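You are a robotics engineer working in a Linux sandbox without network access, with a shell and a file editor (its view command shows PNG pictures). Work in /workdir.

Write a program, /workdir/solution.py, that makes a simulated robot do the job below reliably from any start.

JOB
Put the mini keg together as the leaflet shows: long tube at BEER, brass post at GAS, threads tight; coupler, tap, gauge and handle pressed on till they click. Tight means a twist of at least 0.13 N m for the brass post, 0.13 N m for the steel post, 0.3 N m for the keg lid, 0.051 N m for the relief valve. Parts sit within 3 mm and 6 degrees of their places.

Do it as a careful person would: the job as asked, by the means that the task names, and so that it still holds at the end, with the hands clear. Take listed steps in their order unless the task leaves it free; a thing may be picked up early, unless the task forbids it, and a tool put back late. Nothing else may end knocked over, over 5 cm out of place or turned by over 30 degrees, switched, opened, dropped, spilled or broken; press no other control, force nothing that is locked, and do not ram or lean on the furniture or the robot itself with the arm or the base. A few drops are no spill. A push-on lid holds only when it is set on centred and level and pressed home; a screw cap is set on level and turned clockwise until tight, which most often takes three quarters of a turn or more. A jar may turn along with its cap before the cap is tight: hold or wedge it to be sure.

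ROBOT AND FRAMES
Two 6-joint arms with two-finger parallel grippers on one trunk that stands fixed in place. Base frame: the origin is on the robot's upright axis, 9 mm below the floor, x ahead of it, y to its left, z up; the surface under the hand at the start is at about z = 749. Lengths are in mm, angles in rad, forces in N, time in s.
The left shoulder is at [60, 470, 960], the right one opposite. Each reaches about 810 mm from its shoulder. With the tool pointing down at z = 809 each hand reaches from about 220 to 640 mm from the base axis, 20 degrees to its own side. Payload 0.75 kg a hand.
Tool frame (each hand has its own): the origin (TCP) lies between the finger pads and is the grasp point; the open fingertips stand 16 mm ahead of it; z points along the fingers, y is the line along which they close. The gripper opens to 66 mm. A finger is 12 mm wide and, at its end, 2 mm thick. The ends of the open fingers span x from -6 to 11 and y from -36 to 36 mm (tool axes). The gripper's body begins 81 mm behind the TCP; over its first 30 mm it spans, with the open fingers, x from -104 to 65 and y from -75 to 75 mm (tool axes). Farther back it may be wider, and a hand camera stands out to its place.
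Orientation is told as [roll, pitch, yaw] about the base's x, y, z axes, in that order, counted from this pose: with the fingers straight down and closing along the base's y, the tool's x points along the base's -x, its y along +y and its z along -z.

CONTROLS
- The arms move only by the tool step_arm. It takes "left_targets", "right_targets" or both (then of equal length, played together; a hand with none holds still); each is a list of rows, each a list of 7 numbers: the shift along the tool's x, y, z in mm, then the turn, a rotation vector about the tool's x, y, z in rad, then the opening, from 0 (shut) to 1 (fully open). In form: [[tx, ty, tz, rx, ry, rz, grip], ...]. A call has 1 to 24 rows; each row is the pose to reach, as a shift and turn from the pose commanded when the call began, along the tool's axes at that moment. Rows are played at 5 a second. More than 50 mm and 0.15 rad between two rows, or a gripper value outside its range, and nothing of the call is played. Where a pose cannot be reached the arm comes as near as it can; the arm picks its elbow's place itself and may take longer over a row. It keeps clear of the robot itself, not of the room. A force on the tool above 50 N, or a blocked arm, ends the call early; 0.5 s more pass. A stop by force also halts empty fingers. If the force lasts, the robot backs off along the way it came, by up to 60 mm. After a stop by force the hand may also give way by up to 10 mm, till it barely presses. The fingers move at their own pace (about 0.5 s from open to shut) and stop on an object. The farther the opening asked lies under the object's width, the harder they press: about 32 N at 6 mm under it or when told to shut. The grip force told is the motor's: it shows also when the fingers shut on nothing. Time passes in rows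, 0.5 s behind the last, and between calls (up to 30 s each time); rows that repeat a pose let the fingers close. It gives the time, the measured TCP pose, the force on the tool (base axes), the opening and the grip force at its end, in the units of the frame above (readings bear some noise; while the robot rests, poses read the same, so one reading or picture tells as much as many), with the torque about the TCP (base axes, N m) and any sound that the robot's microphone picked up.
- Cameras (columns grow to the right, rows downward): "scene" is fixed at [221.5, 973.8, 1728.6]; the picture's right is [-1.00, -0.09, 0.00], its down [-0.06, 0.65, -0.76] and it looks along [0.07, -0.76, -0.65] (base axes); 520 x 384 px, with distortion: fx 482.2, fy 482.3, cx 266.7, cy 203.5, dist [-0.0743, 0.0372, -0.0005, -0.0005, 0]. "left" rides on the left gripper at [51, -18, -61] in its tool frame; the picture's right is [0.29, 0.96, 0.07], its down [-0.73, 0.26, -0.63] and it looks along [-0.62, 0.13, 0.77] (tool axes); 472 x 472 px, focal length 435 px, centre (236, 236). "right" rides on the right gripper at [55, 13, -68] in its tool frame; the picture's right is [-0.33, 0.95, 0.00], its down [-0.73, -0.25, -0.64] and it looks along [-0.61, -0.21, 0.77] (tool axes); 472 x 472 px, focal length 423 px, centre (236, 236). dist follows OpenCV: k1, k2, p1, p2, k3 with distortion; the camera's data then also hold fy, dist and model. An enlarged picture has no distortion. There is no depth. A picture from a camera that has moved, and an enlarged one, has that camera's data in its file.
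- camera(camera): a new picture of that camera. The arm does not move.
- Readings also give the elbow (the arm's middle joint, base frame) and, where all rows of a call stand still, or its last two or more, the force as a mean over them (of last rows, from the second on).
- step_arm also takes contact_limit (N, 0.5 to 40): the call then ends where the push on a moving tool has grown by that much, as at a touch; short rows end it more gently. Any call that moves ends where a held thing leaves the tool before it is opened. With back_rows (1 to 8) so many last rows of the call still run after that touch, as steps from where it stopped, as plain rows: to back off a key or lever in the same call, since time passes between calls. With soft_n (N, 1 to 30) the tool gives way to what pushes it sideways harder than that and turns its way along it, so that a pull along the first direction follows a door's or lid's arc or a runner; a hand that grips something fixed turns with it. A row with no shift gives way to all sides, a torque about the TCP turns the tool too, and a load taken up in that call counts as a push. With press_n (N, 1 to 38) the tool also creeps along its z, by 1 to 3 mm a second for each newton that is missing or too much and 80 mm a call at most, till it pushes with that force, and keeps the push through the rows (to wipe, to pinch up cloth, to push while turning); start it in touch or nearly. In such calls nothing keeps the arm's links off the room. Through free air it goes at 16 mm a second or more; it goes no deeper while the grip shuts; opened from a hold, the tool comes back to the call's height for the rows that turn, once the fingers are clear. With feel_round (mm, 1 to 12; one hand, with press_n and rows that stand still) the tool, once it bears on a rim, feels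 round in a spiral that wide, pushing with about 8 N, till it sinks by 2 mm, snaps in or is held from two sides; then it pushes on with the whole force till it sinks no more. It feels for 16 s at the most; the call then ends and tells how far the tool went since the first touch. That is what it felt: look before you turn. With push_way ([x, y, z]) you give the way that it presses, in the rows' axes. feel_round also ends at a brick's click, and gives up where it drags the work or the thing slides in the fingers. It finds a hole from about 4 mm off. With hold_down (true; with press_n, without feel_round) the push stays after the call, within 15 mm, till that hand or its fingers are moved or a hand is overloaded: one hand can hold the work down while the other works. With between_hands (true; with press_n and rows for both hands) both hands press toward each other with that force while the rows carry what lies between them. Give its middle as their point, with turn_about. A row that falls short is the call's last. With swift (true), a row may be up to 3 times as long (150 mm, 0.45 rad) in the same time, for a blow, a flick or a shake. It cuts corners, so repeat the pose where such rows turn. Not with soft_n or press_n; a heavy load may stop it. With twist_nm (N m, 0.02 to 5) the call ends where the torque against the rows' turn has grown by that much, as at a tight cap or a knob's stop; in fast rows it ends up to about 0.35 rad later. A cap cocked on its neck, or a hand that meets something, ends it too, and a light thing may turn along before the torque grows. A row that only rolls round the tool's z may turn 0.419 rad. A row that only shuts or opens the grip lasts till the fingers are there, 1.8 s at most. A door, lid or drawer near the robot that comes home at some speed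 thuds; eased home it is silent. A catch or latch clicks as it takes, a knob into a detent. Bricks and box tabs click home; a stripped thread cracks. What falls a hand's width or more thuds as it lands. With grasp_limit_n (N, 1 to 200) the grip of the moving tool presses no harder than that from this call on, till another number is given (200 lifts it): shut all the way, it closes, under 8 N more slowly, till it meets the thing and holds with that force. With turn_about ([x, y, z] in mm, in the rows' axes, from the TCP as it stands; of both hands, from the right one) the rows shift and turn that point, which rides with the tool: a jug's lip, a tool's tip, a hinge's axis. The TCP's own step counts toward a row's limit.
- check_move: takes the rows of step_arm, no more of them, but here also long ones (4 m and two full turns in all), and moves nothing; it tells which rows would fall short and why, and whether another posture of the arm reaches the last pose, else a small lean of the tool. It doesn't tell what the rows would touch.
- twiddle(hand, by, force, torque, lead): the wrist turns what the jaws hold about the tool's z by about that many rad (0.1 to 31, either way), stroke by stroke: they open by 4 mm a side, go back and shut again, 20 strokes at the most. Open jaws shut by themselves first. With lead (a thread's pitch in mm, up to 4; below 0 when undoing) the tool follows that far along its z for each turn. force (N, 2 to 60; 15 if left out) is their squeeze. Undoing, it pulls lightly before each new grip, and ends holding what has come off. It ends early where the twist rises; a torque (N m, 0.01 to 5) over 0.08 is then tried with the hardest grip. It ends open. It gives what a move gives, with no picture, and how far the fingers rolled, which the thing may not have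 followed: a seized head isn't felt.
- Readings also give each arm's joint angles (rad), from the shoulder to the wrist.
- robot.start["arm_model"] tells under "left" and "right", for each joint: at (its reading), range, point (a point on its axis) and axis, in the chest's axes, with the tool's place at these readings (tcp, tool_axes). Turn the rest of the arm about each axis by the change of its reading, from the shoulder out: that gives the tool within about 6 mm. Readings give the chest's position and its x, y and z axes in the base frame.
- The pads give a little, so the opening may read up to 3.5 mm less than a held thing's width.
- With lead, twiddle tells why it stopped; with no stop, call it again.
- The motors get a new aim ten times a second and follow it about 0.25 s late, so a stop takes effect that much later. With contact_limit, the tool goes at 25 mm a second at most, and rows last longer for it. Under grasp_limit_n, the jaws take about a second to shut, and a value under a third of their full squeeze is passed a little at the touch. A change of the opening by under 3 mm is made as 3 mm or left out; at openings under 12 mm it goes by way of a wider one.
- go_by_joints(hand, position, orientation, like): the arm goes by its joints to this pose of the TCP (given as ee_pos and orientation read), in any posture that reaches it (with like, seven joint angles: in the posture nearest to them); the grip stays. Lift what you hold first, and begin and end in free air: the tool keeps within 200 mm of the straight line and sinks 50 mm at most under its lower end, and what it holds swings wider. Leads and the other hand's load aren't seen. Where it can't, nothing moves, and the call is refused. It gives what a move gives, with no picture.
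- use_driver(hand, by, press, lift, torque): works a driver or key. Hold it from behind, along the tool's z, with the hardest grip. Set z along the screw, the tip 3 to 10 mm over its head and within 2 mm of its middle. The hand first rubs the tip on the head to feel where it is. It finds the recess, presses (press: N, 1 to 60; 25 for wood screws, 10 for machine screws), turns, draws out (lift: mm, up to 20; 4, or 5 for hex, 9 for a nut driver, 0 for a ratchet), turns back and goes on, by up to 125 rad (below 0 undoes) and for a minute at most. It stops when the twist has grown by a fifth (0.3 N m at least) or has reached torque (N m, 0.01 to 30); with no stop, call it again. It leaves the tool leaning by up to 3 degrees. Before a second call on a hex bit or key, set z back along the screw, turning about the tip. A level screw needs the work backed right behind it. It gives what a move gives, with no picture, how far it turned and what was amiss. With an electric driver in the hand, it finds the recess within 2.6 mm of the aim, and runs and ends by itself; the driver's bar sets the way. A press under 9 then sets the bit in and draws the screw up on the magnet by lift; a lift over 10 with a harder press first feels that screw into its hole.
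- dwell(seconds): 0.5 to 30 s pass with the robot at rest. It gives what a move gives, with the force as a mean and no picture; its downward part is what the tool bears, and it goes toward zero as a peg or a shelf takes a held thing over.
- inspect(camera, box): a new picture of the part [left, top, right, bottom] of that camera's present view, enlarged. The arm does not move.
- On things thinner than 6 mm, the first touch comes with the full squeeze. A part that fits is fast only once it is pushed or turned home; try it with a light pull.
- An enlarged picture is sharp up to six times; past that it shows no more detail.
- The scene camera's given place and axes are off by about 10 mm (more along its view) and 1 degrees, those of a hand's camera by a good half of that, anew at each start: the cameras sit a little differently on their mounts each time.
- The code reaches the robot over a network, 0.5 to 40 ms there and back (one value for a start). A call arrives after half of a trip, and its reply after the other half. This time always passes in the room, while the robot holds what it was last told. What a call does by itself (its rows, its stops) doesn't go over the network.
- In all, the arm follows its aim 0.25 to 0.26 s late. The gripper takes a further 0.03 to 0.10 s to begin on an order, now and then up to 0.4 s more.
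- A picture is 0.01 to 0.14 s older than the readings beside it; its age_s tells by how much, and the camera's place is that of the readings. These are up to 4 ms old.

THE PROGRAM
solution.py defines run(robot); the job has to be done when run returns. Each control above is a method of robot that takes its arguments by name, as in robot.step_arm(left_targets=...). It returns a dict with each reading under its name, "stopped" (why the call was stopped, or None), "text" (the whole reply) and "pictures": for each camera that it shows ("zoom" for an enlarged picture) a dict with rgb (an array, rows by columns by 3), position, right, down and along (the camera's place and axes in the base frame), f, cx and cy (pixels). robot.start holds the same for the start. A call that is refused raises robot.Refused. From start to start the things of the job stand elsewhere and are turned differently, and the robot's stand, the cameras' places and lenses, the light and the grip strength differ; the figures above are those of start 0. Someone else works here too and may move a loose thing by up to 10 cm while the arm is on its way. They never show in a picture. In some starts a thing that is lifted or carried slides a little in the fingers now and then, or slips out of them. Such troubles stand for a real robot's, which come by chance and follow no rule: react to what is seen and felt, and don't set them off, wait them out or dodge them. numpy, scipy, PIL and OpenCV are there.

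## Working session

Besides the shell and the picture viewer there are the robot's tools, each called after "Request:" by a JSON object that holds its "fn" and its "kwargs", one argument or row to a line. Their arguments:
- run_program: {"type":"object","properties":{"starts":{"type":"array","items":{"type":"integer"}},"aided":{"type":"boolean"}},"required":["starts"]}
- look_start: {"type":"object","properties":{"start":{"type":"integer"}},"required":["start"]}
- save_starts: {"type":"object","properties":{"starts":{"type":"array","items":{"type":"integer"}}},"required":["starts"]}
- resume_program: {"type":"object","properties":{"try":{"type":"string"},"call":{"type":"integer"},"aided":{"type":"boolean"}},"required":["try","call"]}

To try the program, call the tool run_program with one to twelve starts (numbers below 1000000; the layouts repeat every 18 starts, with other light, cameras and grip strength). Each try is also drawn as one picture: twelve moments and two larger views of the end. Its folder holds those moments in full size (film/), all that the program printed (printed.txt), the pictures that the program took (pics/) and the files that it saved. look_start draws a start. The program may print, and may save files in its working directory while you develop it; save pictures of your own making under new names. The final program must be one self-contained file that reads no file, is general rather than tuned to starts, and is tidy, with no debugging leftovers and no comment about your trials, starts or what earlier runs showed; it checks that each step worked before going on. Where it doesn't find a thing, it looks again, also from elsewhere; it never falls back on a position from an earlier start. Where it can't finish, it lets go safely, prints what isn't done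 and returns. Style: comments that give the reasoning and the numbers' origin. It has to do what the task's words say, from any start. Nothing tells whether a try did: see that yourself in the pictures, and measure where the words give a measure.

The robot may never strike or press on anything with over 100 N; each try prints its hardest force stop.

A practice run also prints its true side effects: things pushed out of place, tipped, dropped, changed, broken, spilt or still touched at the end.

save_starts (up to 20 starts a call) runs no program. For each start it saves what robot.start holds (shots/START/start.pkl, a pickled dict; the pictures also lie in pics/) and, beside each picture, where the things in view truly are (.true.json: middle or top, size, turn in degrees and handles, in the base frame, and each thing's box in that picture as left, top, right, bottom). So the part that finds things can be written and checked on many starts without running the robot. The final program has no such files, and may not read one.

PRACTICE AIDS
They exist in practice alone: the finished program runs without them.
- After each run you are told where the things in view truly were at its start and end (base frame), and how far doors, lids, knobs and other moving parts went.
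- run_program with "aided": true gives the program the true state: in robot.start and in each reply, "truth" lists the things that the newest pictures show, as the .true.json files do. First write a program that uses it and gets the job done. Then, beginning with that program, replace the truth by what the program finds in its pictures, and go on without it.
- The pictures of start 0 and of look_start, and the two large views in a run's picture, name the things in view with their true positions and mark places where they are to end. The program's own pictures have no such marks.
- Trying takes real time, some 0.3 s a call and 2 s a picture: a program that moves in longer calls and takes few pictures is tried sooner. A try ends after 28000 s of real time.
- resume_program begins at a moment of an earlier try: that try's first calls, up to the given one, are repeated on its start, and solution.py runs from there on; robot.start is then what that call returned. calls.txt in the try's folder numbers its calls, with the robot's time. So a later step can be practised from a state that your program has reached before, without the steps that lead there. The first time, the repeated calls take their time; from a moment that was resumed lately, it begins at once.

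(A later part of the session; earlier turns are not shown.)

```bash
cd /workdir && cat src/75* src/80* src/40*
```

```text
# ---------------------------------------------------------------------------
# Bringing the keg within reach. A hand that points straight down, as it must
# for screwing, gets 550 mm from its shoulder at the height of the keg's top.
# ---------------------------------------------------------------------------
UPRIGHT_REACH = 550.0


def on_table(room, thing):
    return thing in room.holders or thing in room.things and thing in room.loose and not thing.perched and (
        thing.centre[2] < room.keg.place[2] - 40)


def stand_costs(room, poses):
    """How awkward the keg is to work on in each of the poses; infinite where it can't be."""
    seats = carried(np.c_[np.outer([0, -PORT, PORT], EX) * room.scale, np.zeros(3)], poses)[..., None, :2]
    away = norm(seats - [arm.shoulder[:2] for arm in room.arms])
    near, far = away.min(-1), away.max((-1, -2))  # the nearer arm screws, but either may bring the part
    costs = ((np.maximum(near - [500, 480, 480], 0) / 50) ** 2).sum(-1) + (np.maximum(far - 590, 0) / 60) ** 2
    # Screwing makes it creep by up to 20 mm, and it must not come to lean on the robot's platform.
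    costs += (np.maximum(STAND + KEG_RADIUS * room.scale + 20 - poses[..., 0, 3], 0) / 7) ** 3
    for part in room.loose:
        if part.cramped and on_table(room, part):
            costs += (np.maximum(KEG_RADIUS * room.scale + 130 - norm(poses[..., :2, 3] - part.centre[:2]), 0) / 20) ** 2
    return np.where((near.max(-1) < UPRIGHT_REACH) & (far < 780), costs, np.inf)


def off_track(points, start, ends):
    """How far each of the points is from the straight tracks between a start and each of the ends, seen from above."""
    ways, points = (ends - start)[..., None, :2], (points - start)[:, :2]
    shares = np.clip((points * ways).sum(-1) / np.maximum((ways ** 2).sum(-1), 1e-9), 0, 1)
    return norm(points - shares[..., None] * ways)


def keg_stand(room, stuck):
    """The best pose for the keg, and the loose parts that are in its way there. The stuck ones can't be moved."""
    keg, radius = room.keg, KEG_RADIUS * room.scale
    places = np.array(list(itertools.product(np.arange(290, 500, 10), np.arange(-250, 251, 10), keg.place[2:])))
    places = places[on_grid(distance_to(~room.top), places) > radius - 5]
    poses = np.array([at(*place) for place in places])[:, None] @ turns_about_z(SPINS) @ pose(keg.T[:3, :3])
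    costs = stand_costs(room, poses) + norm(places - keg.place)[:, None] / 150 + 0.5 * np.abs(wrap(SPINS))
    if any(part.name == "lid" for part in room.fitted):  # it is then held by the lid, which a turn to the left would undo
        costs[:, wrap(SPINS) > 0.01] = np.inf
    blocking = {}
    for thing in room.things:
        if on_table(room, thing):
            corners = thing.shape[0].corners[:4] if thing in room.holders else None
            points = apply(thing.T, thing.balls[:, :3] if corners is None else np.vstack(np.linspace(corners, np.roll(corners, 1, 0), 12)))
            # A hand needs 50 mm beside the keg; what is already near its start may stay so while it moves off.
            passed = off_track(points, keg.place, places).min(1) < min(radius + 15, norm((points - keg.place)[:, :2]).min() - 1)
            blocking[thing] = passed | (cdist(places[:, :2], points[:, :2]).min(1) < radius + (50 if corners is None else 25))
            costs[blocking[thing]] += 100 if thing in stuck or thing in room.holders else 1.2
    best = np.unravel_index(costs.argmin(), costs.shape)
    log("stand", poses[best][:3, 3], wrap(SPINS[best[1]]), costs[best], stand_costs(room, keg.T), [thing.name for thing, blocks in blocking.items() if blocks[best[0]]])
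    if costs[best] > 100:
        raise Trouble("there is no room for the keg within reach")
    return poses[best], [thing for thing, blocks in blocking.items() if blocks[best[0]]], costs[best]


def place_keg(room):
    """Slide the keg to a good place, by its neck, unless it stands nearly as well."""
    keg, stuck, searched = room.keg, [], False
    for _ in range(14):
        target, in_way, cost = keg_stand(room, stuck)
        settled = room.fitted and not any(part.cramped for part in room.loose)  # then a move risks more than it gains
        if stand_costs(room, keg.T) < cost + (10 if settled else 1.0):
            return
        if any(part not in room.things for part in room.loose) and not searched:  # it might lie in the way
            survey(room)
            searched = True
            continue
        if in_way:
            try:
                set_aside(room, in_way[0], lambda spots: off_track(spots, keg.place, target[:3, 3]) - KEG_RADIUS * room.scale)
            except Unreachable:
                stuck.append(in_way[0])
            continue
        height, width = (14, 55.6) if any(part.name == "lid" for part in room.fitted) else (11, 45.4)
        pinches = [(pinch_pose(height * room.scale, *turns), width * room.scale)
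                   for turns in itertools.product(SPINS, np.radians(np.arange(0, 61, 10)), (0, np.pi))]
        room.move_keg(drag(room, keg, pinches, target))
        find_keg(room)
    raise Trouble("the keg does not come within reach")
# ---------------------------------------------------------------------------
# The job.
# ---------------------------------------------------------------------------
TRIES = 8  # for each step


def disengage(room):
    """Get the hands off whatever they were at. A part that is still in the fingers stays there."""
    for arm in room.arms:
        if arm.held:
            arm.grip(arm.opening)
            if arm.width < 0.8:
                room.forget(arm.held)
                arm.held.in_hand = arm.held = None
        if arm.engaged and not arm.held:
            let_go(arm)
        elif arm.engaged or arm.held and arm.held.seat.entry * room.scale + room.keg.place[2] > arm.held.place[2]:
            arm.engaged = False
            arm.line(shifted(arm.tool, EZ * LIFT), 8)


def make_room(room, part):
    """Clear away the nearest neighbour of a part that no grasp gets at. The keg keeps off it from now on."""
    part.cramped = True
    near = [other for other in room.loose if other is not part and on_table(room, other) and other.distance(part.centre) < 150]
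    for other in sorted(near, key=lambda other: other.distance(part.centre)):
        with contextlib.suppress(Unreachable):
            return set_aside(room, other, lambda spots: norm(spots - part.centre) - 160)


def persist(room, step, *arguments):
    """Do a step; after trouble, tidy up, look again and try anew."""
    trouble = None
    for attempt in range(TRIES):
        try:
            if trouble:
                disengage(room)
                if room.parts:
                    find_keg(room)
                for arm in room.arms:
                    if arm.held and (isinstance(trouble, Lost) or attempt % 3 == 0):
                        set_aside(room, arm.held)
                if isinstance(trouble, Unreachable) and room.at_work:
                    make_room(room, room.at_work)
            return step(room, *arguments)
        except (Trouble, ValueError) as error:
            log("TROUBLE", error, __import__("traceback").format_exc() if not isinstance(error, Trouble) else "")
            trouble = error
    raise trouble


def find_parts(room):
    room.parts = room.parts or [Part(seat, room.scale) for seat in SEATS]
    for _ in range(3):  # a part that is still missing then may be hidden behind the keg, and is searched for in its turn
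        survey(room)
        if len(room.holders) == 2 and all(part in room.things for part in room.parts):
            break


def fit_up_to(room, last):
    """Fit a part, and before it any earlier one that has come off again."""
    for part in room.parts[:room.parts.index(last) + 1]:
        if not part.done:
            for arm in room.arms:
                if arm.held not in (None, part):
                    set_aside(room, arm.held)
            room.at_work = part
            if room.over_seat(part) and part in room.loose and part.in_hand is None and not part.perched:
                room.forget(part)
            if part not in room.things:  # one that slipped from the fingers may have dropped onto its seat
                room.things.append(part)
                room.fitted.append(part)
                part.T = room.seat_pose(part.seat, part.seat.loose)
                with contextlib.suppress(Trouble):
                    check_seat(room, part)
            if part.in_hand is None:
                place_keg(room)
            if part not in room.fitted:
                set_on(room, part)
            fasten(room, part)
            part.done = True


def withdraw(room):
    """Leave the hands empty and clear of the work."""
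    with contextlib.suppress(Trouble):
        disengage(room)
    for arm in room.arms:
        with contextlib.suppress(Trouble):
            if arm.held:
                set_aside(room, arm.held)
    for arm in room.arms:
        with contextlib.suppress(Trouble):
            park(arm)


def run(robot):
    room = Room()
    for side in ("left", "right"):
        Arm(robot, side, room)
    try:
        persist(room, calibrate)
        persist(room, find_parts)
        for part in room.parts:
            persist(room, fit_up_to, part)
        print("The keg is put together.")
    except (Trouble, ValueError) as trouble:
        done = [part.seat for part in room.parts if part.done]
        print(f"Gave up: {trouble}. Not done: {', '.join(seat.name for seat in SEATS if seat not in done)}.")
    withdraw(room)
# ---------------------------------------------------------------------------
# What stands on the table, and how far an arm is from it.
# ---------------------------------------------------------------------------
STAND = 177.0  # the robot's own platform, a slab from z = 772 to 840, reaches this far ahead


class Trouble(Exception):
    """A step did not work."""


class Lost(Trouble):
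    """A part is not in the fingers as it should be."""


class NoWay(Trouble):
    """An arm finds no free way to a posture."""


class Unreachable(Trouble):
    """No grasp brings a part to where it should go."""


class Thing:
    """A part or an obstacle. While a hand holds it, in_hand is its pose in that tool's frame."""

    def __init__(self, name, shape, T=np.eye(4)):
        self.name, self.shape, self.T = name, shape, T
        self.in_hand = None
        self.extent = max(solid.extent for solid in shape)

    @property
    def place(self):
        return self.T[:3, 3]

    def distance(self, points):
        local = apply(inv(self.T), points)
        return np.min([solid.distance(local) for solid in self.shape], axis=0)


def sized(name, scale):
    return placed(SHAPES[name], np.eye(4), scale)


class Part(Thing):
    def __init__(self, seat, scale):
        super().__init__(seat.name, sized(seat.name, scale))
        self.seat = seat
        self.done = False
        self.fast = False  # whether it has clicked, or been turned onto its thread
        self.skin, self.normals, self.colours = map(np.concatenate, zip(*[solid.surface(1.2) for solid in self.shape]))
        self.length = self.skin[:, 2].max()
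        self.middle = EZ * self.length / 2
        self.shunned = []  # the arms and tool poses that failed with it
        self.perched = False  # whether it was just seen sitting wrongly on its seat
        self.cramped = False  # whether the hands lacked the room to get at it
        # Points on the rims and along the axis stand for the part when it is carried past things.
        around = spins(EZ, np.arange(8) * np.pi / 4)[..., 0]
        points = np.vstack([apply(solid.frame, np.vstack([around * r + EZ * z for r, z in zip(solid.r, solid.z)]
                                                         + [EZ * z for z in np.arange(solid.z.min(), solid.z.max(), 15)]))
                            for solid in self.shape])
        points = points[np.unique(np.round(points / 4), axis=0, return_index=True)[1]]
        self.balls = np.c_[points, np.zeros(len(points))]
        # Its resting poses on the level z = 0, with the middle of its axis over the origin.
        turns = [ry(tilt) @ rz(spin) for tilt, spin in np.radians(RESTS[self.name])]
        self.rests = [pose(R, [-R[0, 2] * self.length / 2, 0, -(self.skin @ R[2]).min()]) for R in turns]

    @property
    def centre(self):
        return apply(self.T, self.middle)

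    @contextlib.contextmanager
    def trying(self, arm, tool):
        """Shun a tool pose from now on, unless what is tried in it works."""
        self.shunned.append((arm, tool))
        yield
        self.shunned.pop()


class Room:
    def __init__(self):
        self.table = 760.0  # the highest that the task allows, till the calibration has measured it
        self.scale = 1.07  # the middle of the kits' sizes, likewise
        self.things = [Thing("stand", [box(400, 1600, 68)], at(STAND - 200, 0, 772)),
                       Thing("mast", [box(400, 600, 1200)], at(-250, 0, 700))]
        self.keg = Thing("keg", sized("keg", self.scale), at(450, 0, 749 + KEG_HEIGHT * self.scale))  # till it is seen
        self.things.append(self.keg)
        # What may stand on a table that has not been surveyed: parts up to the long tube's height, and the leaflet behind.
        self.unknown = [Thing("parts", [box(700, 1500, 190)], at(540, 0, 760)), Thing("far", [box(300, 1500, 290)], at(760, 0, 760))]
        self.arms = []
        self.holders = []  # the rack and the drying board
        self.parts = []  # in the leaflet's order; those whose places are known are also among the things
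        self.fitted = []  # the parts that are on their seats
        self.top = self.backdrop = None  # where the table's top is, and what stands behind it
        self.at_work = None  # the part that is being fitted
        self.chance = np.random.default_rng(0)

    @property
    def loose(self):
        return [part for part in self.parts if part not in self.fitted]

    @contextlib.contextmanager
    def unsurveyed(self):
        """Keep the arms high for a while."""
        self.things += self.unknown
        try:
            yield
        finally:
            self.forget(*self.unknown)

    def forget(self, *things):
        self.things = [thing for thing in self.things if thing not in things]

    def seat_pose(self, seat, height):
        return self.keg.T @ at(seat.x * self.scale, 0, height * self.scale)

    def over_seat(self, part):
        return norm((part.place - self.seat_pose(part.seat, 0)[:3, 3])[:2]) < 12

    def move_keg(self, T):
        for thing in self.fitted:
            thing.T = T @ inv(self.keg.T) @ thing.T
        self.keg.T = T

    def clearance(self, balls, ignore=(), enough=60.0):
        """For each set of balls, the smallest distance to the table and to what is not in a hand."""
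        gaps = np.minimum(balls[..., 2] - balls[..., 3] - self.table, enough) if "table" not in ignore else (
            np.full(balls.shape[:-1], enough))
        for thing in self.things:
            if thing.in_hand is None and thing not in ignore:
                near = norm(balls[..., :3] - thing.place) - balls[..., 3] < thing.extent + enough
                if near.any():
                    gaps[near] = np.minimum(gaps[near], thing.distance(balls[near][:, :3]) - balls[near][:, 3])
        return gaps.min(-1)

    def solids(self, point, ignore=()):
        """The solids, in the base frame, that may hide what a camera looks for near the point."""
        return [solid.placed(thing.T) for thing in self.things if thing not in ignore and thing.name in SHAPES
                and (thing is self.keg or thing.distance(point) < 70) for solid in thing.shape]


def carried(balls, T):
    """The balls at each of the poses T."""
    points = balls[..., :3] @ np.swapaxes(T[..., :3, :3], -1, -2) + T[..., None, :3, 3]
    return np.concatenate([points, np.broadcast_to(balls[..., 3:], points.shape[:-1] + (1,))], -1)
```

```bash
cd /workdir && cat src/45*
```

```text
# ---------------------------------------------------------------------------
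# Driving one arm.
# ---------------------------------------------------------------------------
STIFFNESS = np.array([70, 300, 300, 12, 45, 10])  # N m a radian, from the torques read against the joints' lags
# How far the readings trail the commands, fitted to free moves: each joint's sag for a metre of lever that elbow, wrist
# and tool have about it, and its friction, which grows by a share of that sag.
SAG = np.array([(0, 0, 0), (25, 23, 17), (0, 11, 10), (0, 0, 41), (0, 0, 20), (0, 0, 0)]) * 1e-3
FRICTION, LOAD_FRICTION = np.array([2.6, 8.2, 6.5, 2.3, 3.2, 2.7]) * 1e-3, np.array([0, 0.5, 0.15, 0.1, 0.5, 0])
SCATTER = np.array([1.3, 4, 4, 4, 4, 4]) * 1e-3  # of the joints, after like moves


def camera_pose(data):
    u, _, v = np.linalg.svd(np.array([data["right"], data["down"], data["along"]], float).T)
    return pose(u @ v, data["position"])


def legs(postures):
    """The stretches between postures. A straight wrist can't tell its two rolls apart, so it passes that alone."""
    points = [postures[0]]
    for start, end in zip(postures, postures[1:]):
        if start[4] * end[4] < 0:
            straight = start + (end - start) * start[4] / (start[4] - end[4])
            points += [straight + np.eye(6)[4] * np.sign(joints[4]) * STRAIGHT_WRIST for joints in (start, end)]
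        points.append(end)
    return list(zip(points, points[1:]))


class Arm:
    """One arm with its gripper and camera.

    The robot reads and commands poses of an ideal arm (self.ideal); the calibrated
    chain (self.chain) tells where the tool truly is. Joint readings link the two.
    """

    def __init__(self, robot, side, room):
        self.robot, self.side, self.room = robot, side, room
        self.sign = 1 if side == "left" else -1
        self.signs = np.array([-self.sign, 1, 1, -self.sign, 1, -self.sign])  # the left arm counts its rolls the other way
        self.shoulder = np.array([60.0, 470.0 * self.sign, 960.0])
        self.ideal = self.chain = Chain(self.shoulder)
        self.held = None
        self.engaged = False  # whether the fingers are round or on something
        self.balked = False  # whether its last journey was cut short
        self.way = np.zeros(6)  # the direction in which each joint was last driven
        self.lead = np.zeros(6)
        self.read(robot.start)
        self.command = self.joints - self.lag(self.joints, self.way)
        self.opening = self.width
        self.lens = robot.camera(camera=side)["pictures"][side]
        self.mount = self.given_mount = inv(self.tool) @ camera_pose(self.lens)
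        room.arms.append(self)

    def read(self, reply):
        side = self.side
        T = pose(Rotation.from_euler("xyz", reply[side + "_orientation"]).as_matrix() @ DOWN, reply[side + "_ee_pos"])
        coarse = np.delete(reply[side + "_joint angles"], 2) * self.signs  # the pose is read more finely than these
        self.joints = self.ideal.nearest(T, coarse) if abs(coarse[4]) > 0.05 else coarse
        self.force, self.twist = np.array(reply[side + "_contact_force"]), -T[:3, 2] @ reply[side + "_torque"]
        self.width, self.reply = reply[side + "_grip_width"], reply
        if self.held:
            self.held.T = self.tool @ self.held.in_hand
        if self.room.at_work and "snap" in str(reply.get("heard")):
            self.room.at_work.fast = True

    @property
    def eye(self):
        return apply(self.tool, self.mount[:3, 3])

    @property
    def tool(self):
        return self.chain.tool(self.joints)

    def lag(self, joints, way):
        """Reading less command, for joints that were driven that way."""
        elbow, wrist, T = self.ideal.links(joints + 1e-3 * np.eye(7, 6))
        heights = np.c_[elbow[:, 2], wrist[:, 2], T[:, 2, 3]]
        sag = ((heights[6] - heights[:6]) * SAG).sum(1)
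        return sag - way * (FRICTION + LOAD_FRICTION * np.abs(sag))

    def call(self, control, **arguments):
        try:
            self.read(control(**arguments))
        except self.robot.Refused as refusal:
            raise Trouble(f"the {self.side} arm was refused a move: {refusal}") from None
        return self.reply

    def step(self, poses, **options):
        """One call of step_arm through poses of the ideal arm."""
        back = inv(self.ideal.tool(self.command))
        rows = [[*(back @ T)[:3, 3], *rotvec(back @ T), min(self.opening / WIDEST, 1.0)] for T in poses]
        return self.call(self.robot.step_arm, **{self.side + "_targets": np.array(rows).tolist()}, **options)

    def follow(self, path, rest=0, **options):
        """Drive through the postures, leading each joint by its friction. Gives why it stopped early, or None."""
        commands, last = [self.command], self.joints
        for joints in path:
            moving = np.abs(joints - last) > 5e-4
            self.way = np.where(moving, np.sign(joints - last), self.way)
            last = np.where(moving, joints, last)
            goal = np.where(last != self.joints, last - self.lag(last, self.way), self.command)
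            # A row may span 50 mm and 0.15 rad; the joints are also kept slow.
            size = difference(self.ideal.tool(goal), self.ideal.tool(commands[-1]))
            count = int(max(norm(size[:3]) / 46, norm(size[3:]) / 0.14, np.abs(goal - commands[-1]).max() / 0.2)) + 1
            commands += list(np.linspace(commands[-1], goal, count + 1)[1:])
        commands = commands[1:] + commands[-1:] * rest
        start = self.joints
        for first in range(0, len(commands), 24):
            batch = np.array(commands[first:first + 24])
            stopped = self.step(self.ideal.tool(batch), **options)["stopped"]
            self.command = batch[-1]
            if stopped or np.abs(self.joints - self.command).max() > 0.15:
                self.forget_command()
                return stopped or "the arm did not follow"
        # Rows count from the robot's last command, which is never told: keep its estimate in step.
        self.command = self.command + 0.5 * (last != start) * (self.joints - last)
        return None

    def forget_command(self):
        """After a stop the robot commands the pose that it measures."""
        self.way, self.command = np.zeros(6), self.joints

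    def drive(self, path, rest=0):
        stopped = self.follow(path, rest)
        if stopped:
            raise Trouble(f"the {self.side} arm was stopped: {stopped}")

    def line(self, T, step=12.0, rest=0):
        """Go straight toward the pose T, as far as the joints allow."""
        path = self.chain.line(self.joints, T, step)
        smooth = np.abs(np.diff(path, axis=0, prepend=[self.joints])).max(1) < 1.0
        self.drive(path[np.minimum.accumulate(smooth & (leeway(path) > -0.1))], rest)

    def hop(self, command):
        """Go to a near command by the joints. That ends within 0.3 mm of the same place each time; rows scatter by 1 mm."""
        T = self.ideal.tool(command)
        self.call(self.robot.go_by_joints, hand=self.side, position=T[:3, 3].tolist(),
                  orientation=Rotation.from_matrix(T[:3, :3] @ DOWN).as_euler("xyz").tolist(),
                  like=np.insert(command * self.signs, 2, 0).tolist())
        self.command = command
        if self.reply["stopped"]:
            self.forget_command()
            raise Trouble(f"the {self.side} arm was stopped: {self.reply['stopped']}")

    def reach(self, T, near=None):
        """The posture for a pose that is like the present posture, or like the one given."""
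        near = self.joints if near is None else near
        joints = self.chain.nearest(T, near)
        if leeway(joints) < -0.06 or np.abs(joints - near)[:5].max() > 1.5:
            raise Trouble(f"the {self.side} arm does not reach the work")
        return joints

    def aim(self, T, point, onward, tolerance, tries=5):
        """Come to the pose T so that a point of the tool is exact, ready to glide on in the direction onward.

        Every joint takes a run-up from the side it will come from, so its friction
        lags it alike each time, and the miss of one try corrects the next.
        """
        goal = self.reach(T)
        behind = self.chain.nearest(shifted(T, -3 * onward), goal)
        self.way = np.where(goal >= behind, 1, -1)
        self.lead = self.lag(goal, self.way)
        run_up = behind - self.way * 0.007 + self.lead - self.lag(goal, -self.way)
        for attempt in range(tries):
            self.hop(run_up - self.lead)
            self.hop(goal - self.lead)
            miss = apply(self.tool, point) - apply(T, point)
            log("   aim", miss)
            if norm(miss - 0.6 * (miss @ onward) * onward) < tolerance:
                break
            if norm(miss) > 15:
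                raise Trouble(f"something is in the {self.side} arm's way")
            self.lead = self.lead + np.clip(self.joints - goal, -0.02, 0.02) * (0.6 if attempt else 1.0)

    def glide(self, T):
        """Go on to a near pose with the lead that the last aim found."""
        self.hop(self.reach(T) - self.lead)

    def haul(self, T):
        """Go to a near pose in any direction."""
        goal = self.reach(T)
        self.reverse(np.where(np.abs(goal - self.joints) > SCATTER, np.sign(goal - self.joints), self.way))
        self.hop(goal - self.lead)

    def reverse(self, way):
        """Change the lead for joints that are now to be driven another way."""
        self.lead = self.lead + self.lag(self.joints, way) - self.lag(self.joints, self.way)
        self.way = way

    def levers(self, joints, point):
        """Each joint's torque (N m) for a newton that a point of the tool presses down with."""
        heights = carried(np.r_[point, 0][None], self.chain.tool(joints + 1e-3 * np.eye(7, 6)))[:, 0, 2]
        return heights[6] - heights[:6]

    def bear(self, T, point, force):
        """Press straight down with a point of the tool, keeping the pose T but for its height.

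        The joints are springs, so each is commanded on by its share of the load. A command that just lies
        deeper would load them unevenly, and tilt the tool and shove the keg.
        """
        goal = self.reach(shifted(T, EZ * (apply(self.tool, point) - apply(T, point))))
        levers = self.levers(goal, point)
        self.reverse(np.where(np.abs(levers) > 0.03, np.sign(levers), self.way))
        give = (self.joints - goal) * [0, 0, 0, 1, 1, 0]
        self.lead = self.lead + 0.5 * (give - np.clip(give, -0.008, 0.008))
        self.hop(goal - self.lead + force * levers / STIFFNESS)

    def relax(self):
        """Command the place where the arm is, so that it neither creeps on nor springs when it lets go."""
        self.way = np.zeros(6)
        self.lead = self.lag(self.joints, self.way)
        with contextlib.suppress(Trouble):  # a stop relaxes it just as well
            self.hop(self.joints - self.lead)

    def roll(self, angle, step, **options):
        """Turn the last joint alone. Gives why it stopped early, or None."""
        count = int(abs(angle) / step) + 1
        commands = np.linspace(self.command, self.command + np.eye(6)[5] * angle, count + 1)[np.r_[1:count + 1, count]]
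        for first in range(0, len(commands), 24):
            batch = commands[first:first + 24]
            if self.step(self.ideal.tool(batch), **options)["stopped"]:
                self.forget_command()
                break
            self.command = batch[-1]
        return self.reply["stopped"]

    def grip(self, opening, **options):
        self.opening = opening
        return self.step([self.ideal.tool(self.command)] * 2, **options)

    def balls(self, joints, opening=None, load=None):
        """Balls that cover gripper, load and arm in the postures."""
        elbow, wrist, T = self.chain.links(np.atleast_2d(joints))
        local = GRIPPER + GRIPPER_SPREAD * np.reshape(max(self.width, self.opening) if opening is None else opening, (-1, 1, 1))
        if load is not None:
            local = np.vstack([local[0], load])
        links = np.stack([elbow + (end - elbow) * share for end in (wrist, self.shoulder) for share in np.arange(0, 1, 0.17)], 1)
        return np.concatenate([carried(local, T), np.concatenate([links, np.full(links.shape[:2] + (1,), 40)], -1)], 1)

    def clearance(self, joints, ignore=(), opening=None, load=None, enough=60.0):
        """For each posture, how far the arm is from the room and from the other arm."""
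        balls = self.balls(joints, opening, load)
        gaps = self.room.clearance(balls, ignore, enough)
        for other in self.room.arms:
            if other is not self and other not in ignore:
                theirs = other.balls(other.joints)[0]
                near = balls[:, :, 1] * other.sign > (theirs[:, 1] * other.sign).min() - 110 - enough
                apart = np.full(near.shape, np.inf)
                apart[near] = (cdist(balls[near][:, :3], theirs[:, :3]) - theirs[:, 3]).min(1) - balls[near][:, 3]
                gaps = np.minimum(gaps, apart.min(1) - 30)  # the robot refuses to bring its arms much nearer than that
        return gaps

    def sweep(self, start, end, pace=1.0):
        """Postures evenly spaced in the joints, a row apart."""
        tools = self.chain.tool(np.linspace(start, end, 9))
        shift = norm(np.diff(tools[:, :3, 3], axis=0)).max() * 8
        turn = np.linalg.norm(np.diff(tools[:, :3, :3], axis=0), axis=(1, 2)).max() * 8 / np.sqrt(2)
        return np.linspace(start, end, int(max(shift / 40, turn / 0.13, np.abs(end - start).max() / 0.18) / pace) + 2)[1:]

    def route(self, goal, margin):
        """The legs of a free way to a posture: straight in the joints if it can be, else by way of postures higher up."""
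        load = carried(self.held.balls, self.held.in_hand) if self.held else None
        ends = np.array([self.joints, goal])
        end_places, end_gaps = self.chain.tool(ends)[:, :3, 3], self.clearance(ends, load=load)
        end_margins = np.minimum(end_gaps - 2, end_gaps / 2 + 4)

        def free(start, end):
            path = self.sweep(start, end)
            path = np.linspace(start, end, 2 * len(path) + 1)
            if outreach(path).min() < min(0.2, outreach(ends).min() - 0.01):
                return False
            # Near an end that is itself close to something, the margin grows with the distance from that end.
            away = norm(self.chain.tool(path)[:, None, :3, 3] - end_places)
            return np.all(self.clearance(path, load=load) >= np.minimum((end_margins + 0.2 * away).min(1), margin))

        chance = self.room.chance
        for attempt in np.roll(np.arange(300), -60 * self.balked):
            vias = ends + chance.normal(0, 0.004 * attempt ** 0.8, (2, 6)) * [1, 1, 1, 2, 2, 2]
            vias[:, 1] -= chance.uniform(0.5, 1) * min(0.07 + 0.03 * attempt, 0.8) / (1 + 3 * (attempt % 3 == 0))  # this lifts the hand
            way = legs([ends[0], *vias, goal] if attempt else ends)
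            sound = leeway(vias).min() > 0 and np.abs(vias[:, 4]).min() > STRAIGHT_WRIST
            if (sound or not attempt) and all(free(*leg) for leg in way):
                return way
        raise NoWay(f"the {self.side} arm has no free way")

    def travel(self, goal, rest=2):
        try:
            way, pace = self.route(goal, 35), 1.0
        except NoWay:  # a narrow way is gone slowly, so that the arm cuts no corners
            way, pace = self.route(goal, 20), 0.35
        path, self.balked = [], True
        for start, end in way:
            if start[4] * end[4] < 0:
                self.drive(path)
                self.hop(self.command + end - start)
                path = []
            else:
                path += list(self.sweep(start, end, pace))
        self.drive(path, rest)
        self.balked = False

    def faces(self, point):
        """Whether a point lies in the camera's view, or just beside it, and not deep behind a finger."""
        view = Picture(self.lens, self.tool @ self.mount)
        cover_fingers(view, [self])
        around = np.clip(view.project(point + 10 * np.vstack([np.eye(3), -np.eye(3)])), 4, view.size - 5)
        return np.all(np.abs(view.project(point) - view.centre) < 1.2 * view.centre) and view.shows(around).any()

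    def look(self, point=None, span=0.0):
        """A picture, enlarged so as to show span mm round the point."""
        camera = self.tool @ self.mount
        full = self.lens["rgb"].shape[0]
        corner, size = np.zeros(2), full
        if point is not None:
            local = apply(inv(camera), point)
            depth = max(local[2], 20.0)
            size = int(np.clip(span * self.lens["f"] / depth, full / 6, full))
            middle = local[:2] / depth * self.lens["f"] + [self.lens["cx"], self.lens["cy"]]
            corner = np.clip(middle - size / 2, 0, full - size)
        corner = corner.astype(int)
        reply = self.robot.inspect(camera=self.side, box=np.r_[corner, corner + size].tolist())
        picture = Picture(reply["pictures"]["zoom"], camera)
        cover_fingers(picture, self.room.arms)
        return picture


def cover_fingers(picture, arms, holder=None):
    """Mark the fingers as unseen. Of the holder's, only one that stands in front of what it holds."""
    picture.free[:], picture.cache = 1, {}
    for arm in arms:
        for side, finger in zip((1, -1), fingers(arm.width)):
            corners = apply(arm.tool, np.vstack([finger[:4], finger[:4] + 1.4 * (finger[4:] - finger[:4])]))
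            behind = arm is holder and side * apply(inv(arm.tool), picture.eye)[1] < arm.width / 2
            if not behind and apply(inv(picture.camera), corners)[:, 2].min() > 1:
                picture.cover(corners)
```

```bash
cd /workdir && cat src/62* src/60*
```

```text
# ---------------------------------------------------------------------------
# Finding things: where to look from, and what to make of the pictures.
# ---------------------------------------------------------------------------
def park(arm):
    """Fold the arm back over its own side of the table, where the other never comes."""
    home = np.array([-0.15 * arm.sign, -0.55, 2.0, 0, 1.3, 0])
    if norm((arm.joints - home)[:3]) > 0.1:
        arm.travel(home, rest=0)


def other_arm(arm):
    return next(other for other in arm.room.arms if other is not arm)


def arms_near(room, point):
    return sorted(room.arms, key=lambda arm: norm(arm.shoulder - point))


def free_arm(room, point):
    """The nearer arm with an empty hand, once the other is out of its way."""
    arm = next(arm for arm in arms_near(room, point) if not arm.held)
    park(other_arm(arm))
    return arm


def viewpoints(arm, point, elevation, ignore, beside, far):
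    """Postures from which the camera sees the point, best at right angles to another line of sight."""
    room, other = arm.room, other_arm(arm)
    elevations = np.unique(np.clip(elevation + np.array([-0.45, -0.2, 0, 0.25, 0.55]), 0.15, 1.5))
    choices = np.array(list(itertools.product(far + np.array([0, 80, 180, 310]), SPINS, elevations)))
    rays = direction(choices[:, 1], choices[:, 2]).T
    sight = point + rays[:, None] * np.linspace(25, choices[:, 0], 25).T[..., None]
    sight = np.concatenate([sight, np.zeros(sight.shape[:2] + (1,))], -1)
    theirs = other.balls(other.joints)[0]
    gaps = np.minimum(room.clearance(sight, [*ignore, *room.unknown, "table"], 25.0),
                      (cdist(sight[:, 1:].reshape(-1, 4)[:, :3], theirs[:, :3]) - theirs[:, 3]).reshape(len(sight), -1).min(1))
    costs = (25 - gaps) / 8 + choices[:, 0] / 300 + 2 * np.abs(choices[:, 2] - elevation)
    if beside is not None:
        costs += 4 * (rays @ unit(beside)) ** 2
    rolls = turns_about_z(SPINS[::2]) @ inv(arm.mount)
    tools = np.array([aimed(arm, eye, point, 0) @ arm.mount for eye in sight[:, -1, :3]])[:, None] @ rolls
    joints = arm.chain.solutions(tools)
    costs = costs[:, None, None] + 0.25 * norm(joints - arm.joints)
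    usable = (leeway(joints) > 0.08) & (np.abs(joints[..., 4]) > 0.4) & (outreach(joints) > 0.25)
    joints = joints[usable][np.argsort(costs[usable])]
    for first in range(0, len(joints), 100):
        clear = np.flatnonzero(arm.clearance(joints[first:first + 100], opening=WIDEST) > 40)
        if len(clear):
            yield joints[first + clear[0]]


def watch(arm, point, elevation, ignore, beside=None, far=170.0):
    arm.opening = WIDEST
    for joints in itertools.islice(viewpoints(arm, point, elevation, ignore, beside, far), 6):
        with contextlib.suppress(NoWay):
            return arm.travel(joints)
    raise Trouble(f"the {arm.side} camera has no view of the work")


def calibrate(room):
    calibration, keg = Calibration(room), room.keg
    with room.unsurveyed():
        for arm in room.arms:
            park(arm)
            if not calibration.see_fingers(arm):
                watch(arm, np.array([350, room.chance.uniform(200, 500) * arm.sign, room.table]), 1.3, [], far=400)
                if not calibration.see_fingers(arm):  # against another background
                    raise Trouble(f"the {arm.side} camera does not see its fingers")
        for arm in room.arms:
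            for x, y, elevation in ((450, 0, 1.0), (380, -150, 1.2), (380, 150, 1.2), (550, 0, 1.3), (450, 330, 1.1), (450, -330, 1.1)):
                if not calibration.sightings[arm]:
                    guess = np.array([x, y, keg.place[2]]) if calibration.first_guess is None else keg.place + [0, y / 6, 0]
                    watch(arm, guess, elevation, [keg], far=430)
                    calibration.see_keg(arm, keg)
            if not calibration.sightings[arm]:
                raise Trouble("the keg is not found")
            for joints in calibration.views(arm, keg, 12):
                with contextlib.suppress(Trouble):
                    arm.travel(joints)
                    calibration.see_keg(arm, keg)
            park(arm)
    misfit = calibration.residuals(calibration.values).std()  # about 0.8 when all is well
    log("cal", room.scale, room.table, keg.place, misfit, [len(s) for s in calibration.sightings.values()])
    if misfit > 1.8 or min(map(len, calibration.sightings.values())) < 9:
        raise Trouble("the views of the keg disagree")


def refit_keg(room, pictures, reach=8.0):
    """Follow the keg, which slides a little when it is worked on and may turn along with a thread. Gives whether it was seen."""
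    keg, start = room.keg, room.keg.T
    pivot = room.seat_pose(room.at_work.seat, 0)[:3, 3] if room.at_work else keg.place
    best = Fit(start, 0.38)  # a right fit scores 0.4 or more, a wrong one 0.25 at most
    for turn in (0, -0.15, 0.15, -0.35, -0.55, -0.75, -0.95, -1.15):
        room.move_keg(turned_about(start, rz(turn), pivot))
        others = room.solids(keg.place, [keg])
        fit = locate(pictures, keg.shape, keg.T, reach, spread([reach, reach, 0.01], [1e-4, 1e-4, 0.08]), others)
        # The round body fits at any heading, so the ports have to fit by themselves as well.
        fit.score = min(fit.score, fit_outline(pictures, keg.shape[1:], fit.T, spread(0.5, 0.002), others, (2, 1.3, 1)).score)
        log("  keg", fit.score, fit.count, difference(fit.T, start)[[0, 1, 5]])
        best = max(best, fit, key=lambda fit: fit.score)
        if best.score > 0.54:
            break
    room.move_keg(pose(rz(heading(best.T[:3, 0])), np.r_[best.T[:2, 3], start[2, 3]]))
    return best.count > 0


def find_keg(room):
    """Look at the keg where it was; if it is not there, search from farther and farther."""
    keg, beside = room.keg, None
    for far in (280, 400, 450, 500):
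        arm = free_arm(room, keg.place)
        watch(arm, keg.place, 1.1, [keg, *room.fitted], beside, far)
        picture = arm.look(keg.place, far)
        beside = (picture.eye - keg.place) * [1, 1, 0]
        fit = spot_keg(room, picture)
        if fit.score > 0.4:
            room.move_keg(pose(rz(heading(fit.T[:3, 0])), picture.on_level(picture.project(fit.T[:3, 3]), keg.place[2])))
        if refit_keg(room, [picture]):
            return
    raise Trouble("the keg is not found")


def close_ups(room, point, span, ignore, far):
    """Two pictures of a place, from directions as different as can be."""
    arm, pictures = free_arm(room, point), []
    for _ in range(2):
        watch(arm, point, 0.9, ignore, pictures[0].eye - point if pictures else None, far)
        pictures.append(arm.look(point, span))
    return pictures


def overlap(part, T, other, theirs):
    apart = cdist(apply(T, part.skin[::20]), apply(theirs, other.skin[::20]))
    return min(apart.min(0).mean(), apart.min(1).mean()) < 9


def allot(missing, finds):
    """Share out the places where something was seen among the missing parts, so that the fits add up best."""
    places = []
    for part, fit in sorted(finds, key=lambda find: -find[1].score):
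        fits = next((fits for first, T, fits in places if overlap(part, fit.T, first, T)), {})
        if not fits:
            places.append((part, fit.T, fits))
        fits.setdefault(part.name, fit)
    gains = np.array([[fits[part.name].score - LIKELY if part.name in fits else 0 for *_, fits in places] for part in missing])
    return {missing[i]: places[j][2][missing[i].name] for i, j in zip(*linear_sum_assignment(-gains)) if gains[i, j] > 0}


def survey(room):
    """Map the table, and find the loose parts whose places are not known."""
    pictures = []
    for arm in room.arms:
        park(arm)
    with room.unsurveyed():
        for arm in room.arms:
            for x, y in ((330, 540), (330, 320), (330, 100), (600, 100), (600, 320), (600, 540)):
                scatter = np.r_[room.chance.uniform(-40, 40, 2), 0]  # another survey sees behind other things
                watch(arm, np.array([x, y * arm.sign, room.table]) + scatter, 1.5, room.things, far=430)
                pictures.append(arm.look())
            park(arm)
        plan = TableMap(room, pictures)
        room.forget(*room.holders, room.backdrop, *(part for part in room.loose if part.in_hand is None and plan.lacks(part)))
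        room.top, room.backdrop = plan.top, Thing("backdrop", [Backdrop(plan.behind)], at(0, 0, room.table))
        seen = filter(plan.find_holder, (Thing(name, sized(name, room.scale)) for name in ("rack", "board")))
        room.holders = list({holder.name: holder for holder in [*room.holders, *seen]}.values())
        room.things += [room.backdrop, *room.holders]
        # Each spot is the point under it, how far round it to search, and the picture's middle height and span.
        spots = []
        for holder in room.holders:
            places, look = (SLOTS, (7, 45, 100)) if holder.name == "rack" else ((-66, 0, 66), (36, 20, 140))
            spots += [(apply(holder.T, EX * x * room.scale), *look) for x in places]
        spots += [(foot, 30, 15, 140) for foot in plan.spots()]
        spots += [(apply(room.keg.T, 55 * direction(angle, 0)), 40, 15, 160) for angle in SPINS[3::6]]
        missing = [part for part in room.loose if part not in room.things]
        finds, chosen = [], {}
        for foot, reach, height, span in spots:
            sure = [part for part, fit in chosen.items() if fit.score > SURE]
            if len(sure) == len(missing):
                break
            with contextlib.suppress(Trouble):
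                views = close_ups(room, foot + EZ * height, span, room.loose + room.holders, 320)
                log("SPOT", foot.round(1).tolist(), reach)
                for part in {part.name: part for part in missing}.values():
                    fit = recognise(room, views, part, foot, reach)
                    if fit.score > 0.15:
                        log("   ", part.name, fit.score, np.array(fit.parts), fit.count, apply(fit.T, part.middle))
                    if fit.score > LIKELY and not any(overlap(part, fit.T, other, other.T)
                                                      for other in room.loose + room.fitted if other not in missing):
                        finds.append((part, fit))
            chosen = allot(missing, finds)
    for part, fit in chosen.items():
        log("found", part.name, fit.score, apply(fit.T, part.middle), fit.T[2, :3])
        part.T = fit.T
        room.things.append(part)


def examine(room, part):
    """Measure a loose part's pose from near by. Gives whether it is where it was."""
    foot = np.r_[part.centre[:2], room.keg.place[2] if part.centre[2] > room.keg.place[2] else room.table]
    pictures = close_ups(room, part.centre, part.length + 70, [part], 170 + part.length / 2)
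    fit = recognise(room, pictures, part, foot, 7 if part.name in RACKED and part.T[2, 2] > 0.9 else 22)
    log("examine", part.name, fit.score, np.array(getattr(fit, "parts", 0)), difference(fit.T, part.T)[:3], fit.T[2, :3])
    if fit.score > LIKELY:
        part.T = fit.T
    else:
        room.forget(part)
    return fit.score > LIKELY
# ---------------------------------------------------------------------------
# Choosing grasps. A lying part has to be stood up on its way, so the grasp must
# suit both the place where it lies and the place where it goes.
# ---------------------------------------------------------------------------
PINCH = np.array([3.0, 0.0, 11.0])  # the middle of the pads, 5 mm behind their ends
BACK_OFF = 40.0  # the hand comes and goes along its fingers from this far
LIFT = 45.0  # clears the rack, which is up to 33 mm high
SPINS = np.arange(24) * np.pi / 12


def turns_about_z(angles):
    T = np.zeros((len(angles), 4, 4)) + np.eye(4)
    T[:, :3, :3] = spins(EZ, angles)
    return T


def opening_for(width, play=14):
    return np.minimum(width + play, WIDEST)


def pinch_pose(height, spin, tilt, flip):
    R = rz(spin) @ ry(-tilt) @ DOWN @ rz(flip)
    return pose(R, EZ * height - R @ PINCH)


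@functools.lru_cache(maxsize=None)
def list_grasps(part, scale):
    """Rows of tool pose in the part's frame, width, family and cost.

    Grasps of a round part that differ only by a spin about its axis are one family.
    """
    rows = []
    asides = (SEAL_WALL, -SEAL_WALL) if part.name == "seal" else (0,)
    choices = itertools.product(PINCHES[part.name], np.radians(np.arange(0, 151, 10)), (0, np.pi), asides, (False, True))
    for family, ((height, width, drawback), tilt, flip, aside, shallow) in enumerate(choices, 1):
        if shallow and (tilt < 0.5 or part.name in ("seal", "lid")):
            continue
        # Where the table is in the way, the pads' leading corner passes the part's axis by only 2 to 3.4 mm.
        short = shallow * (5 * (np.sin(tilt) + abs(np.cos(tilt))) - np.clip(width * scale / 2 - 1.8, 2, 3.4))
        near = part.skin[np.abs(part.skin[:, 2] - height * scale) < 45]
        for number, spin in enumerate(SPINS):
            T = shifted(pinch_pose(height * scale, spin, tilt, flip) @ at(0, aside * scale, 0), -short * direction(spin, 0))
            # What the closing fingers, taken 1 mm wider, meet first must be the pinch, not a flange or a barb.
            x, y, z = apply(inv(T), near).T
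            behind = 16 - z
            beside = np.max([-behind, -1.8 - 0.344 * behind - x, x - 8.3 - 0.2 * behind], axis=0)
            if aside or abs(2 * np.max((np.abs(y) - 0.05 * behind)[beside < 1], initial=0) + 0.3 - width * scale) < 1.2:
                cost = tilt * {"seal": 3.0, "lid": 1.0}.get(part.name, 0.05)  # flat parts are best taken from above
                cost += drawback + 1.5 * shallow
                cost += (T[2, 0] < -0.1) * height / 100  # with its camera underneath, the hand can't see the seat
                # A finger close under a barb or spout would lift the part when it is drawn back.
                overhang = (np.abs(y) > width * scale / 2 + 4) & (near[:, 2] > height * scale) & (not aside)
                cost += 8 * ramp(np.min(beside[overhang], initial=9), 7, 3)
                rows.append((T, width * scale, family * len(SPINS) + number * (part.name in POINTED), cost))
    return rows


class Grasps:
    """All grasps of a part. The one in which it is held, if it is, comes first."""

    def __init__(self, room, part):
        rows = list_grasps(part, room.scale)
        for arm in room.arms:
            if arm.held is part:
                turns = turns_about_z(SPINS[:1] if part.name in POINTED else SPINS)
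                rows = [(turn @ inv(part.in_hand) @ at(0, 0, -2), arm.width, 0, 0.0) for turn in turns] + rows  # 2 mm are forgiven
        self.poses, self.widths, self.families, self.costs = map(np.array, zip(*rows))

    def best_of_family(self, costs):
        best = np.full(self.families.max() + 1, np.inf)
        np.minimum.at(best, self.families, costs)
        return best[self.families]


def reach_costs(arm, tools, openings, rise, ignore, back=BACK_OFF):
    """How awkward each tool pose is (infinite where it can't be worked in), and the posture for it.

    The hand must also be free to back off from there and to rise. A stretched elbow is dear, as it moves in jerks.
    """
    stations = np.stack([tools, tools @ at(0, 0, -back), at(0, 0, rise) @ tools, at(0, 0, rise / 3) @ tools], 1)
    joints = np.swapaxes(arm.chain.solutions(stations), 1, 2)
    room_left, bend = leeway(joints).min(2), np.abs(joints[..., 4]).min(2)
    costs = (0.05 / (np.abs(room_left) + 0.05) + 0.2 / np.maximum(bend - 0.2, 0.01)
             + 0.15 / np.maximum(joints[:, :, [0, 3], 2].min(2) - 0.35, 0.1) ** 2 + 0.02 * norm(joints[:, :, 0] - arm.joints))
    costs[(room_left < 0) | (bend < STRAIGHT_WRIST + 0.05) | (np.ptp(joints, axis=2).max(2) > 1.2)] = np.inf
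    rows, branch = np.arange(len(tools)), costs.argmin(1)
    costs, joints, openings = costs[rows, branch], joints[rows, branch], np.broadcast_to(openings, len(tools))
    for station in range(stations.shape[1]):
        left = np.flatnonzero(np.isfinite(costs))
        if len(left):
            balls = arm.balls(joints[left, station], openings[left])
            balls[..., 3] += np.where(balls[..., 3] > 0, 6, 0)  # the fingers may come nearer than the body
            gaps = arm.room.clearance(balls, ignore, 15.0)
            costs[left] += np.where(gaps > 1.2, 1.0 / np.maximum(gaps, 1), np.inf)
    return costs, joints[:, 0]


def free_spots(room, part, count, keep_off=None):
    """Places on the table with room round them, spread over where the arms work best."""
    spots = np.array(list(itertools.product(np.arange(250, 570, 25), np.arange(-550, 551, 25), [room.table])))
    gaps = room.clearance(np.c_[spots + 5 * EZ, np.zeros(len(spots))][:, None], [part, "table"], 100.0)
    gaps = np.minimum(gaps, on_grid(distance_to(~room.top), spots) - 20)
    gaps = np.minimum(gaps, room.keg.distance(spots + 5 * EZ) - 25)
    if keep_off is not None:
        gaps = np.minimum(gaps, keep_off(spots) - 40)
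    spots, gaps = spots[gaps > 50], gaps[gaps > 50]
    merits, chosen = gaps - 0.1 * np.abs(spots[:, 1]), []
    while len(chosen) < count and np.isfinite(merits).any():
        chosen.append(spots[merits.argmax()])
        merits[norm(spots - chosen[-1]) < 130] = -np.inf
    return chosen


def table_poses(part, spots):
    """Poses in which a part can be put down at the spots, each with its extra cost."""
    yaws = turns_about_z(SPINS[::2])
    face = [part.name in POINTED, part.name in POINTED, 1]
    lying = sorted((rest for rest in part.rests if abs(rest[2, 2]) < 0.5), key=lambda rest: norm((rest - part.T)[2, :3] * face))
    poses = [(yaw @ rest, 1.0) for yaw in yaws for rest in lying[:1]]
    if part.name not in TOPPLY:
        slender = part.length > 4 * part.shape[0].r[2]
        poses += [(yaw, 2.0 if slender else 0.5) for yaw in (yaws if part.name in POINTED else yaws[:1])]
    if part.in_hand is not None:  # the last resort for one that has swung: just as it hangs under an upright hand
        hanging = pose(DOWN) @ part.in_hand
        lowest = min(apply(hanging, part.skin)[:, 2].min(), -16)
        poses += [(yaw @ at(0, 0, -lowest) @ hanging, 8.0) for yaw in yaws[::3]]
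    return [(at(*spot) @ T, cost) for spot in spots for T, cost in poses]


def stopovers(room, part):
    """Poses in which a part can be put down to be taken anew."""
    found = table_poses(part, free_spots(room, part, 5))
    if part.name not in TOPPLY + ("seal", "lid", "short tube"):
        # Beside the neck a level hand has room, as its body hangs over the keg's edge.
        found += [(room.keg.T @ at(0, side * 60 * room.scale, 0) @ T, cost + 0.5)
                  for side in (1, -1) for T, cost in table_poses(part, [np.zeros(3)])
                  if T[2, 2] == 1 and (side * T[1, 1] < 0.6 or part.name != "tap")]
    return found


class Move:
    """One arm's way with a part: the grasp, the pose to bring it to, and the postures at both ends."""

    def __init__(self, room, part, goals, rise):
        """Plan the first move of the cheapest way to one of the goals, which are poses with extra costs."""
        grasps = Grasps(room, part)

        def reach(T, height, wanted, play=14):
            costs, postures = np.full(wanted.shape, np.inf), np.zeros(wanted.shape + (6,))
            for side, arm in enumerate(room.arms):
                pick = wanted[side]
                if pick.any() and norm(T[:3, 3] - arm.shoulder) < 830 + part.length:
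                    costs[side, pick], postures[side, pick] = reach_costs(
                        arm, T @ grasps.poses[pick], opening_for(grasps.widths[pick], play), height, [part])
                # A pose that has failed once is dear; one that has failed twice is barred.
                failures = sum(norm((T @ grasps.poses - tool).reshape(-1, 16) / np.tile([1, 1, 1, 80], 4)) < 0.6
                               for other, tool in part.shunned if other is arm)
                costs[side] += grasps.costs + np.where(failures > 1, np.inf, 3.0 * failures)
            return costs, postures, np.array([grasps.best_of_family(row) for row in costs])

        every = np.ones((2, len(grasps.poses)), bool)
        for play in (14, 7):  # where the room is tight, the fingers open less
            here, there, _ = reach(part.T, LIFT, every & (part.in_hand is None), play)
            if np.isfinite(here).any():
                break
        here[[arm.held is part for arm in room.arms], 0] = 0
        takeable = np.isfinite([grasps.best_of_family(row) for row in here])
        places, onward = goals, [cost for _, cost in goals]
        ends = [reach(T, rise, takeable) for T, _ in goals]
        if min(cost + (here + end[2]).min() for end, cost in zip(ends, onward)) > 5:
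            stops = stopovers(room, part)
            places, onward = goals + stops, onward + [np.inf] * len(stops)
            ends = [reach(T, rise, every) for T, _ in goals] + [reach(T, LIFT, every) for T, _ in stops]
            for _ in range(2):  # up to two stopovers
                best = np.min([cost + end[2] for end, cost in zip(ends, onward)], axis=0)
                onward[len(goals):] = [cost + (end[2] + best).min() for end, (_, cost) in zip(ends[len(goals):], stops)]
        totals = np.array([cost + here + end[2] for end, cost in zip(ends, onward)])
        end, side, first = np.unravel_index(totals.argmin(), totals.shape)
        self.cost = totals.min()
        if not np.isfinite(self.cost):
            part.shunned.clear()
            raise Unreachable(f"no grasp brings the {part.name} to its place")
        last = np.where(grasps.families == grasps.families[first], ends[end][0][side], np.inf).argmin()
        self.arm, self.final = room.arms[side], end < len(goals)
        self.grasp, self.width, self.opening = grasps.poses[first], grasps.widths[first], opening_for(grasps.widths[first], play)
        self.target = places[end][0] @ grasps.poses[last] @ inv(self.grasp)
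        self.postures = there[side, first], ends[end][1][side, last]
        log("plan", part.name, self.arm.side, self.cost, self.final, "tilt", np.arccos(-self.grasp[2, 2]), self.width, self.target[:3, 3], self.target[2, 2])
```

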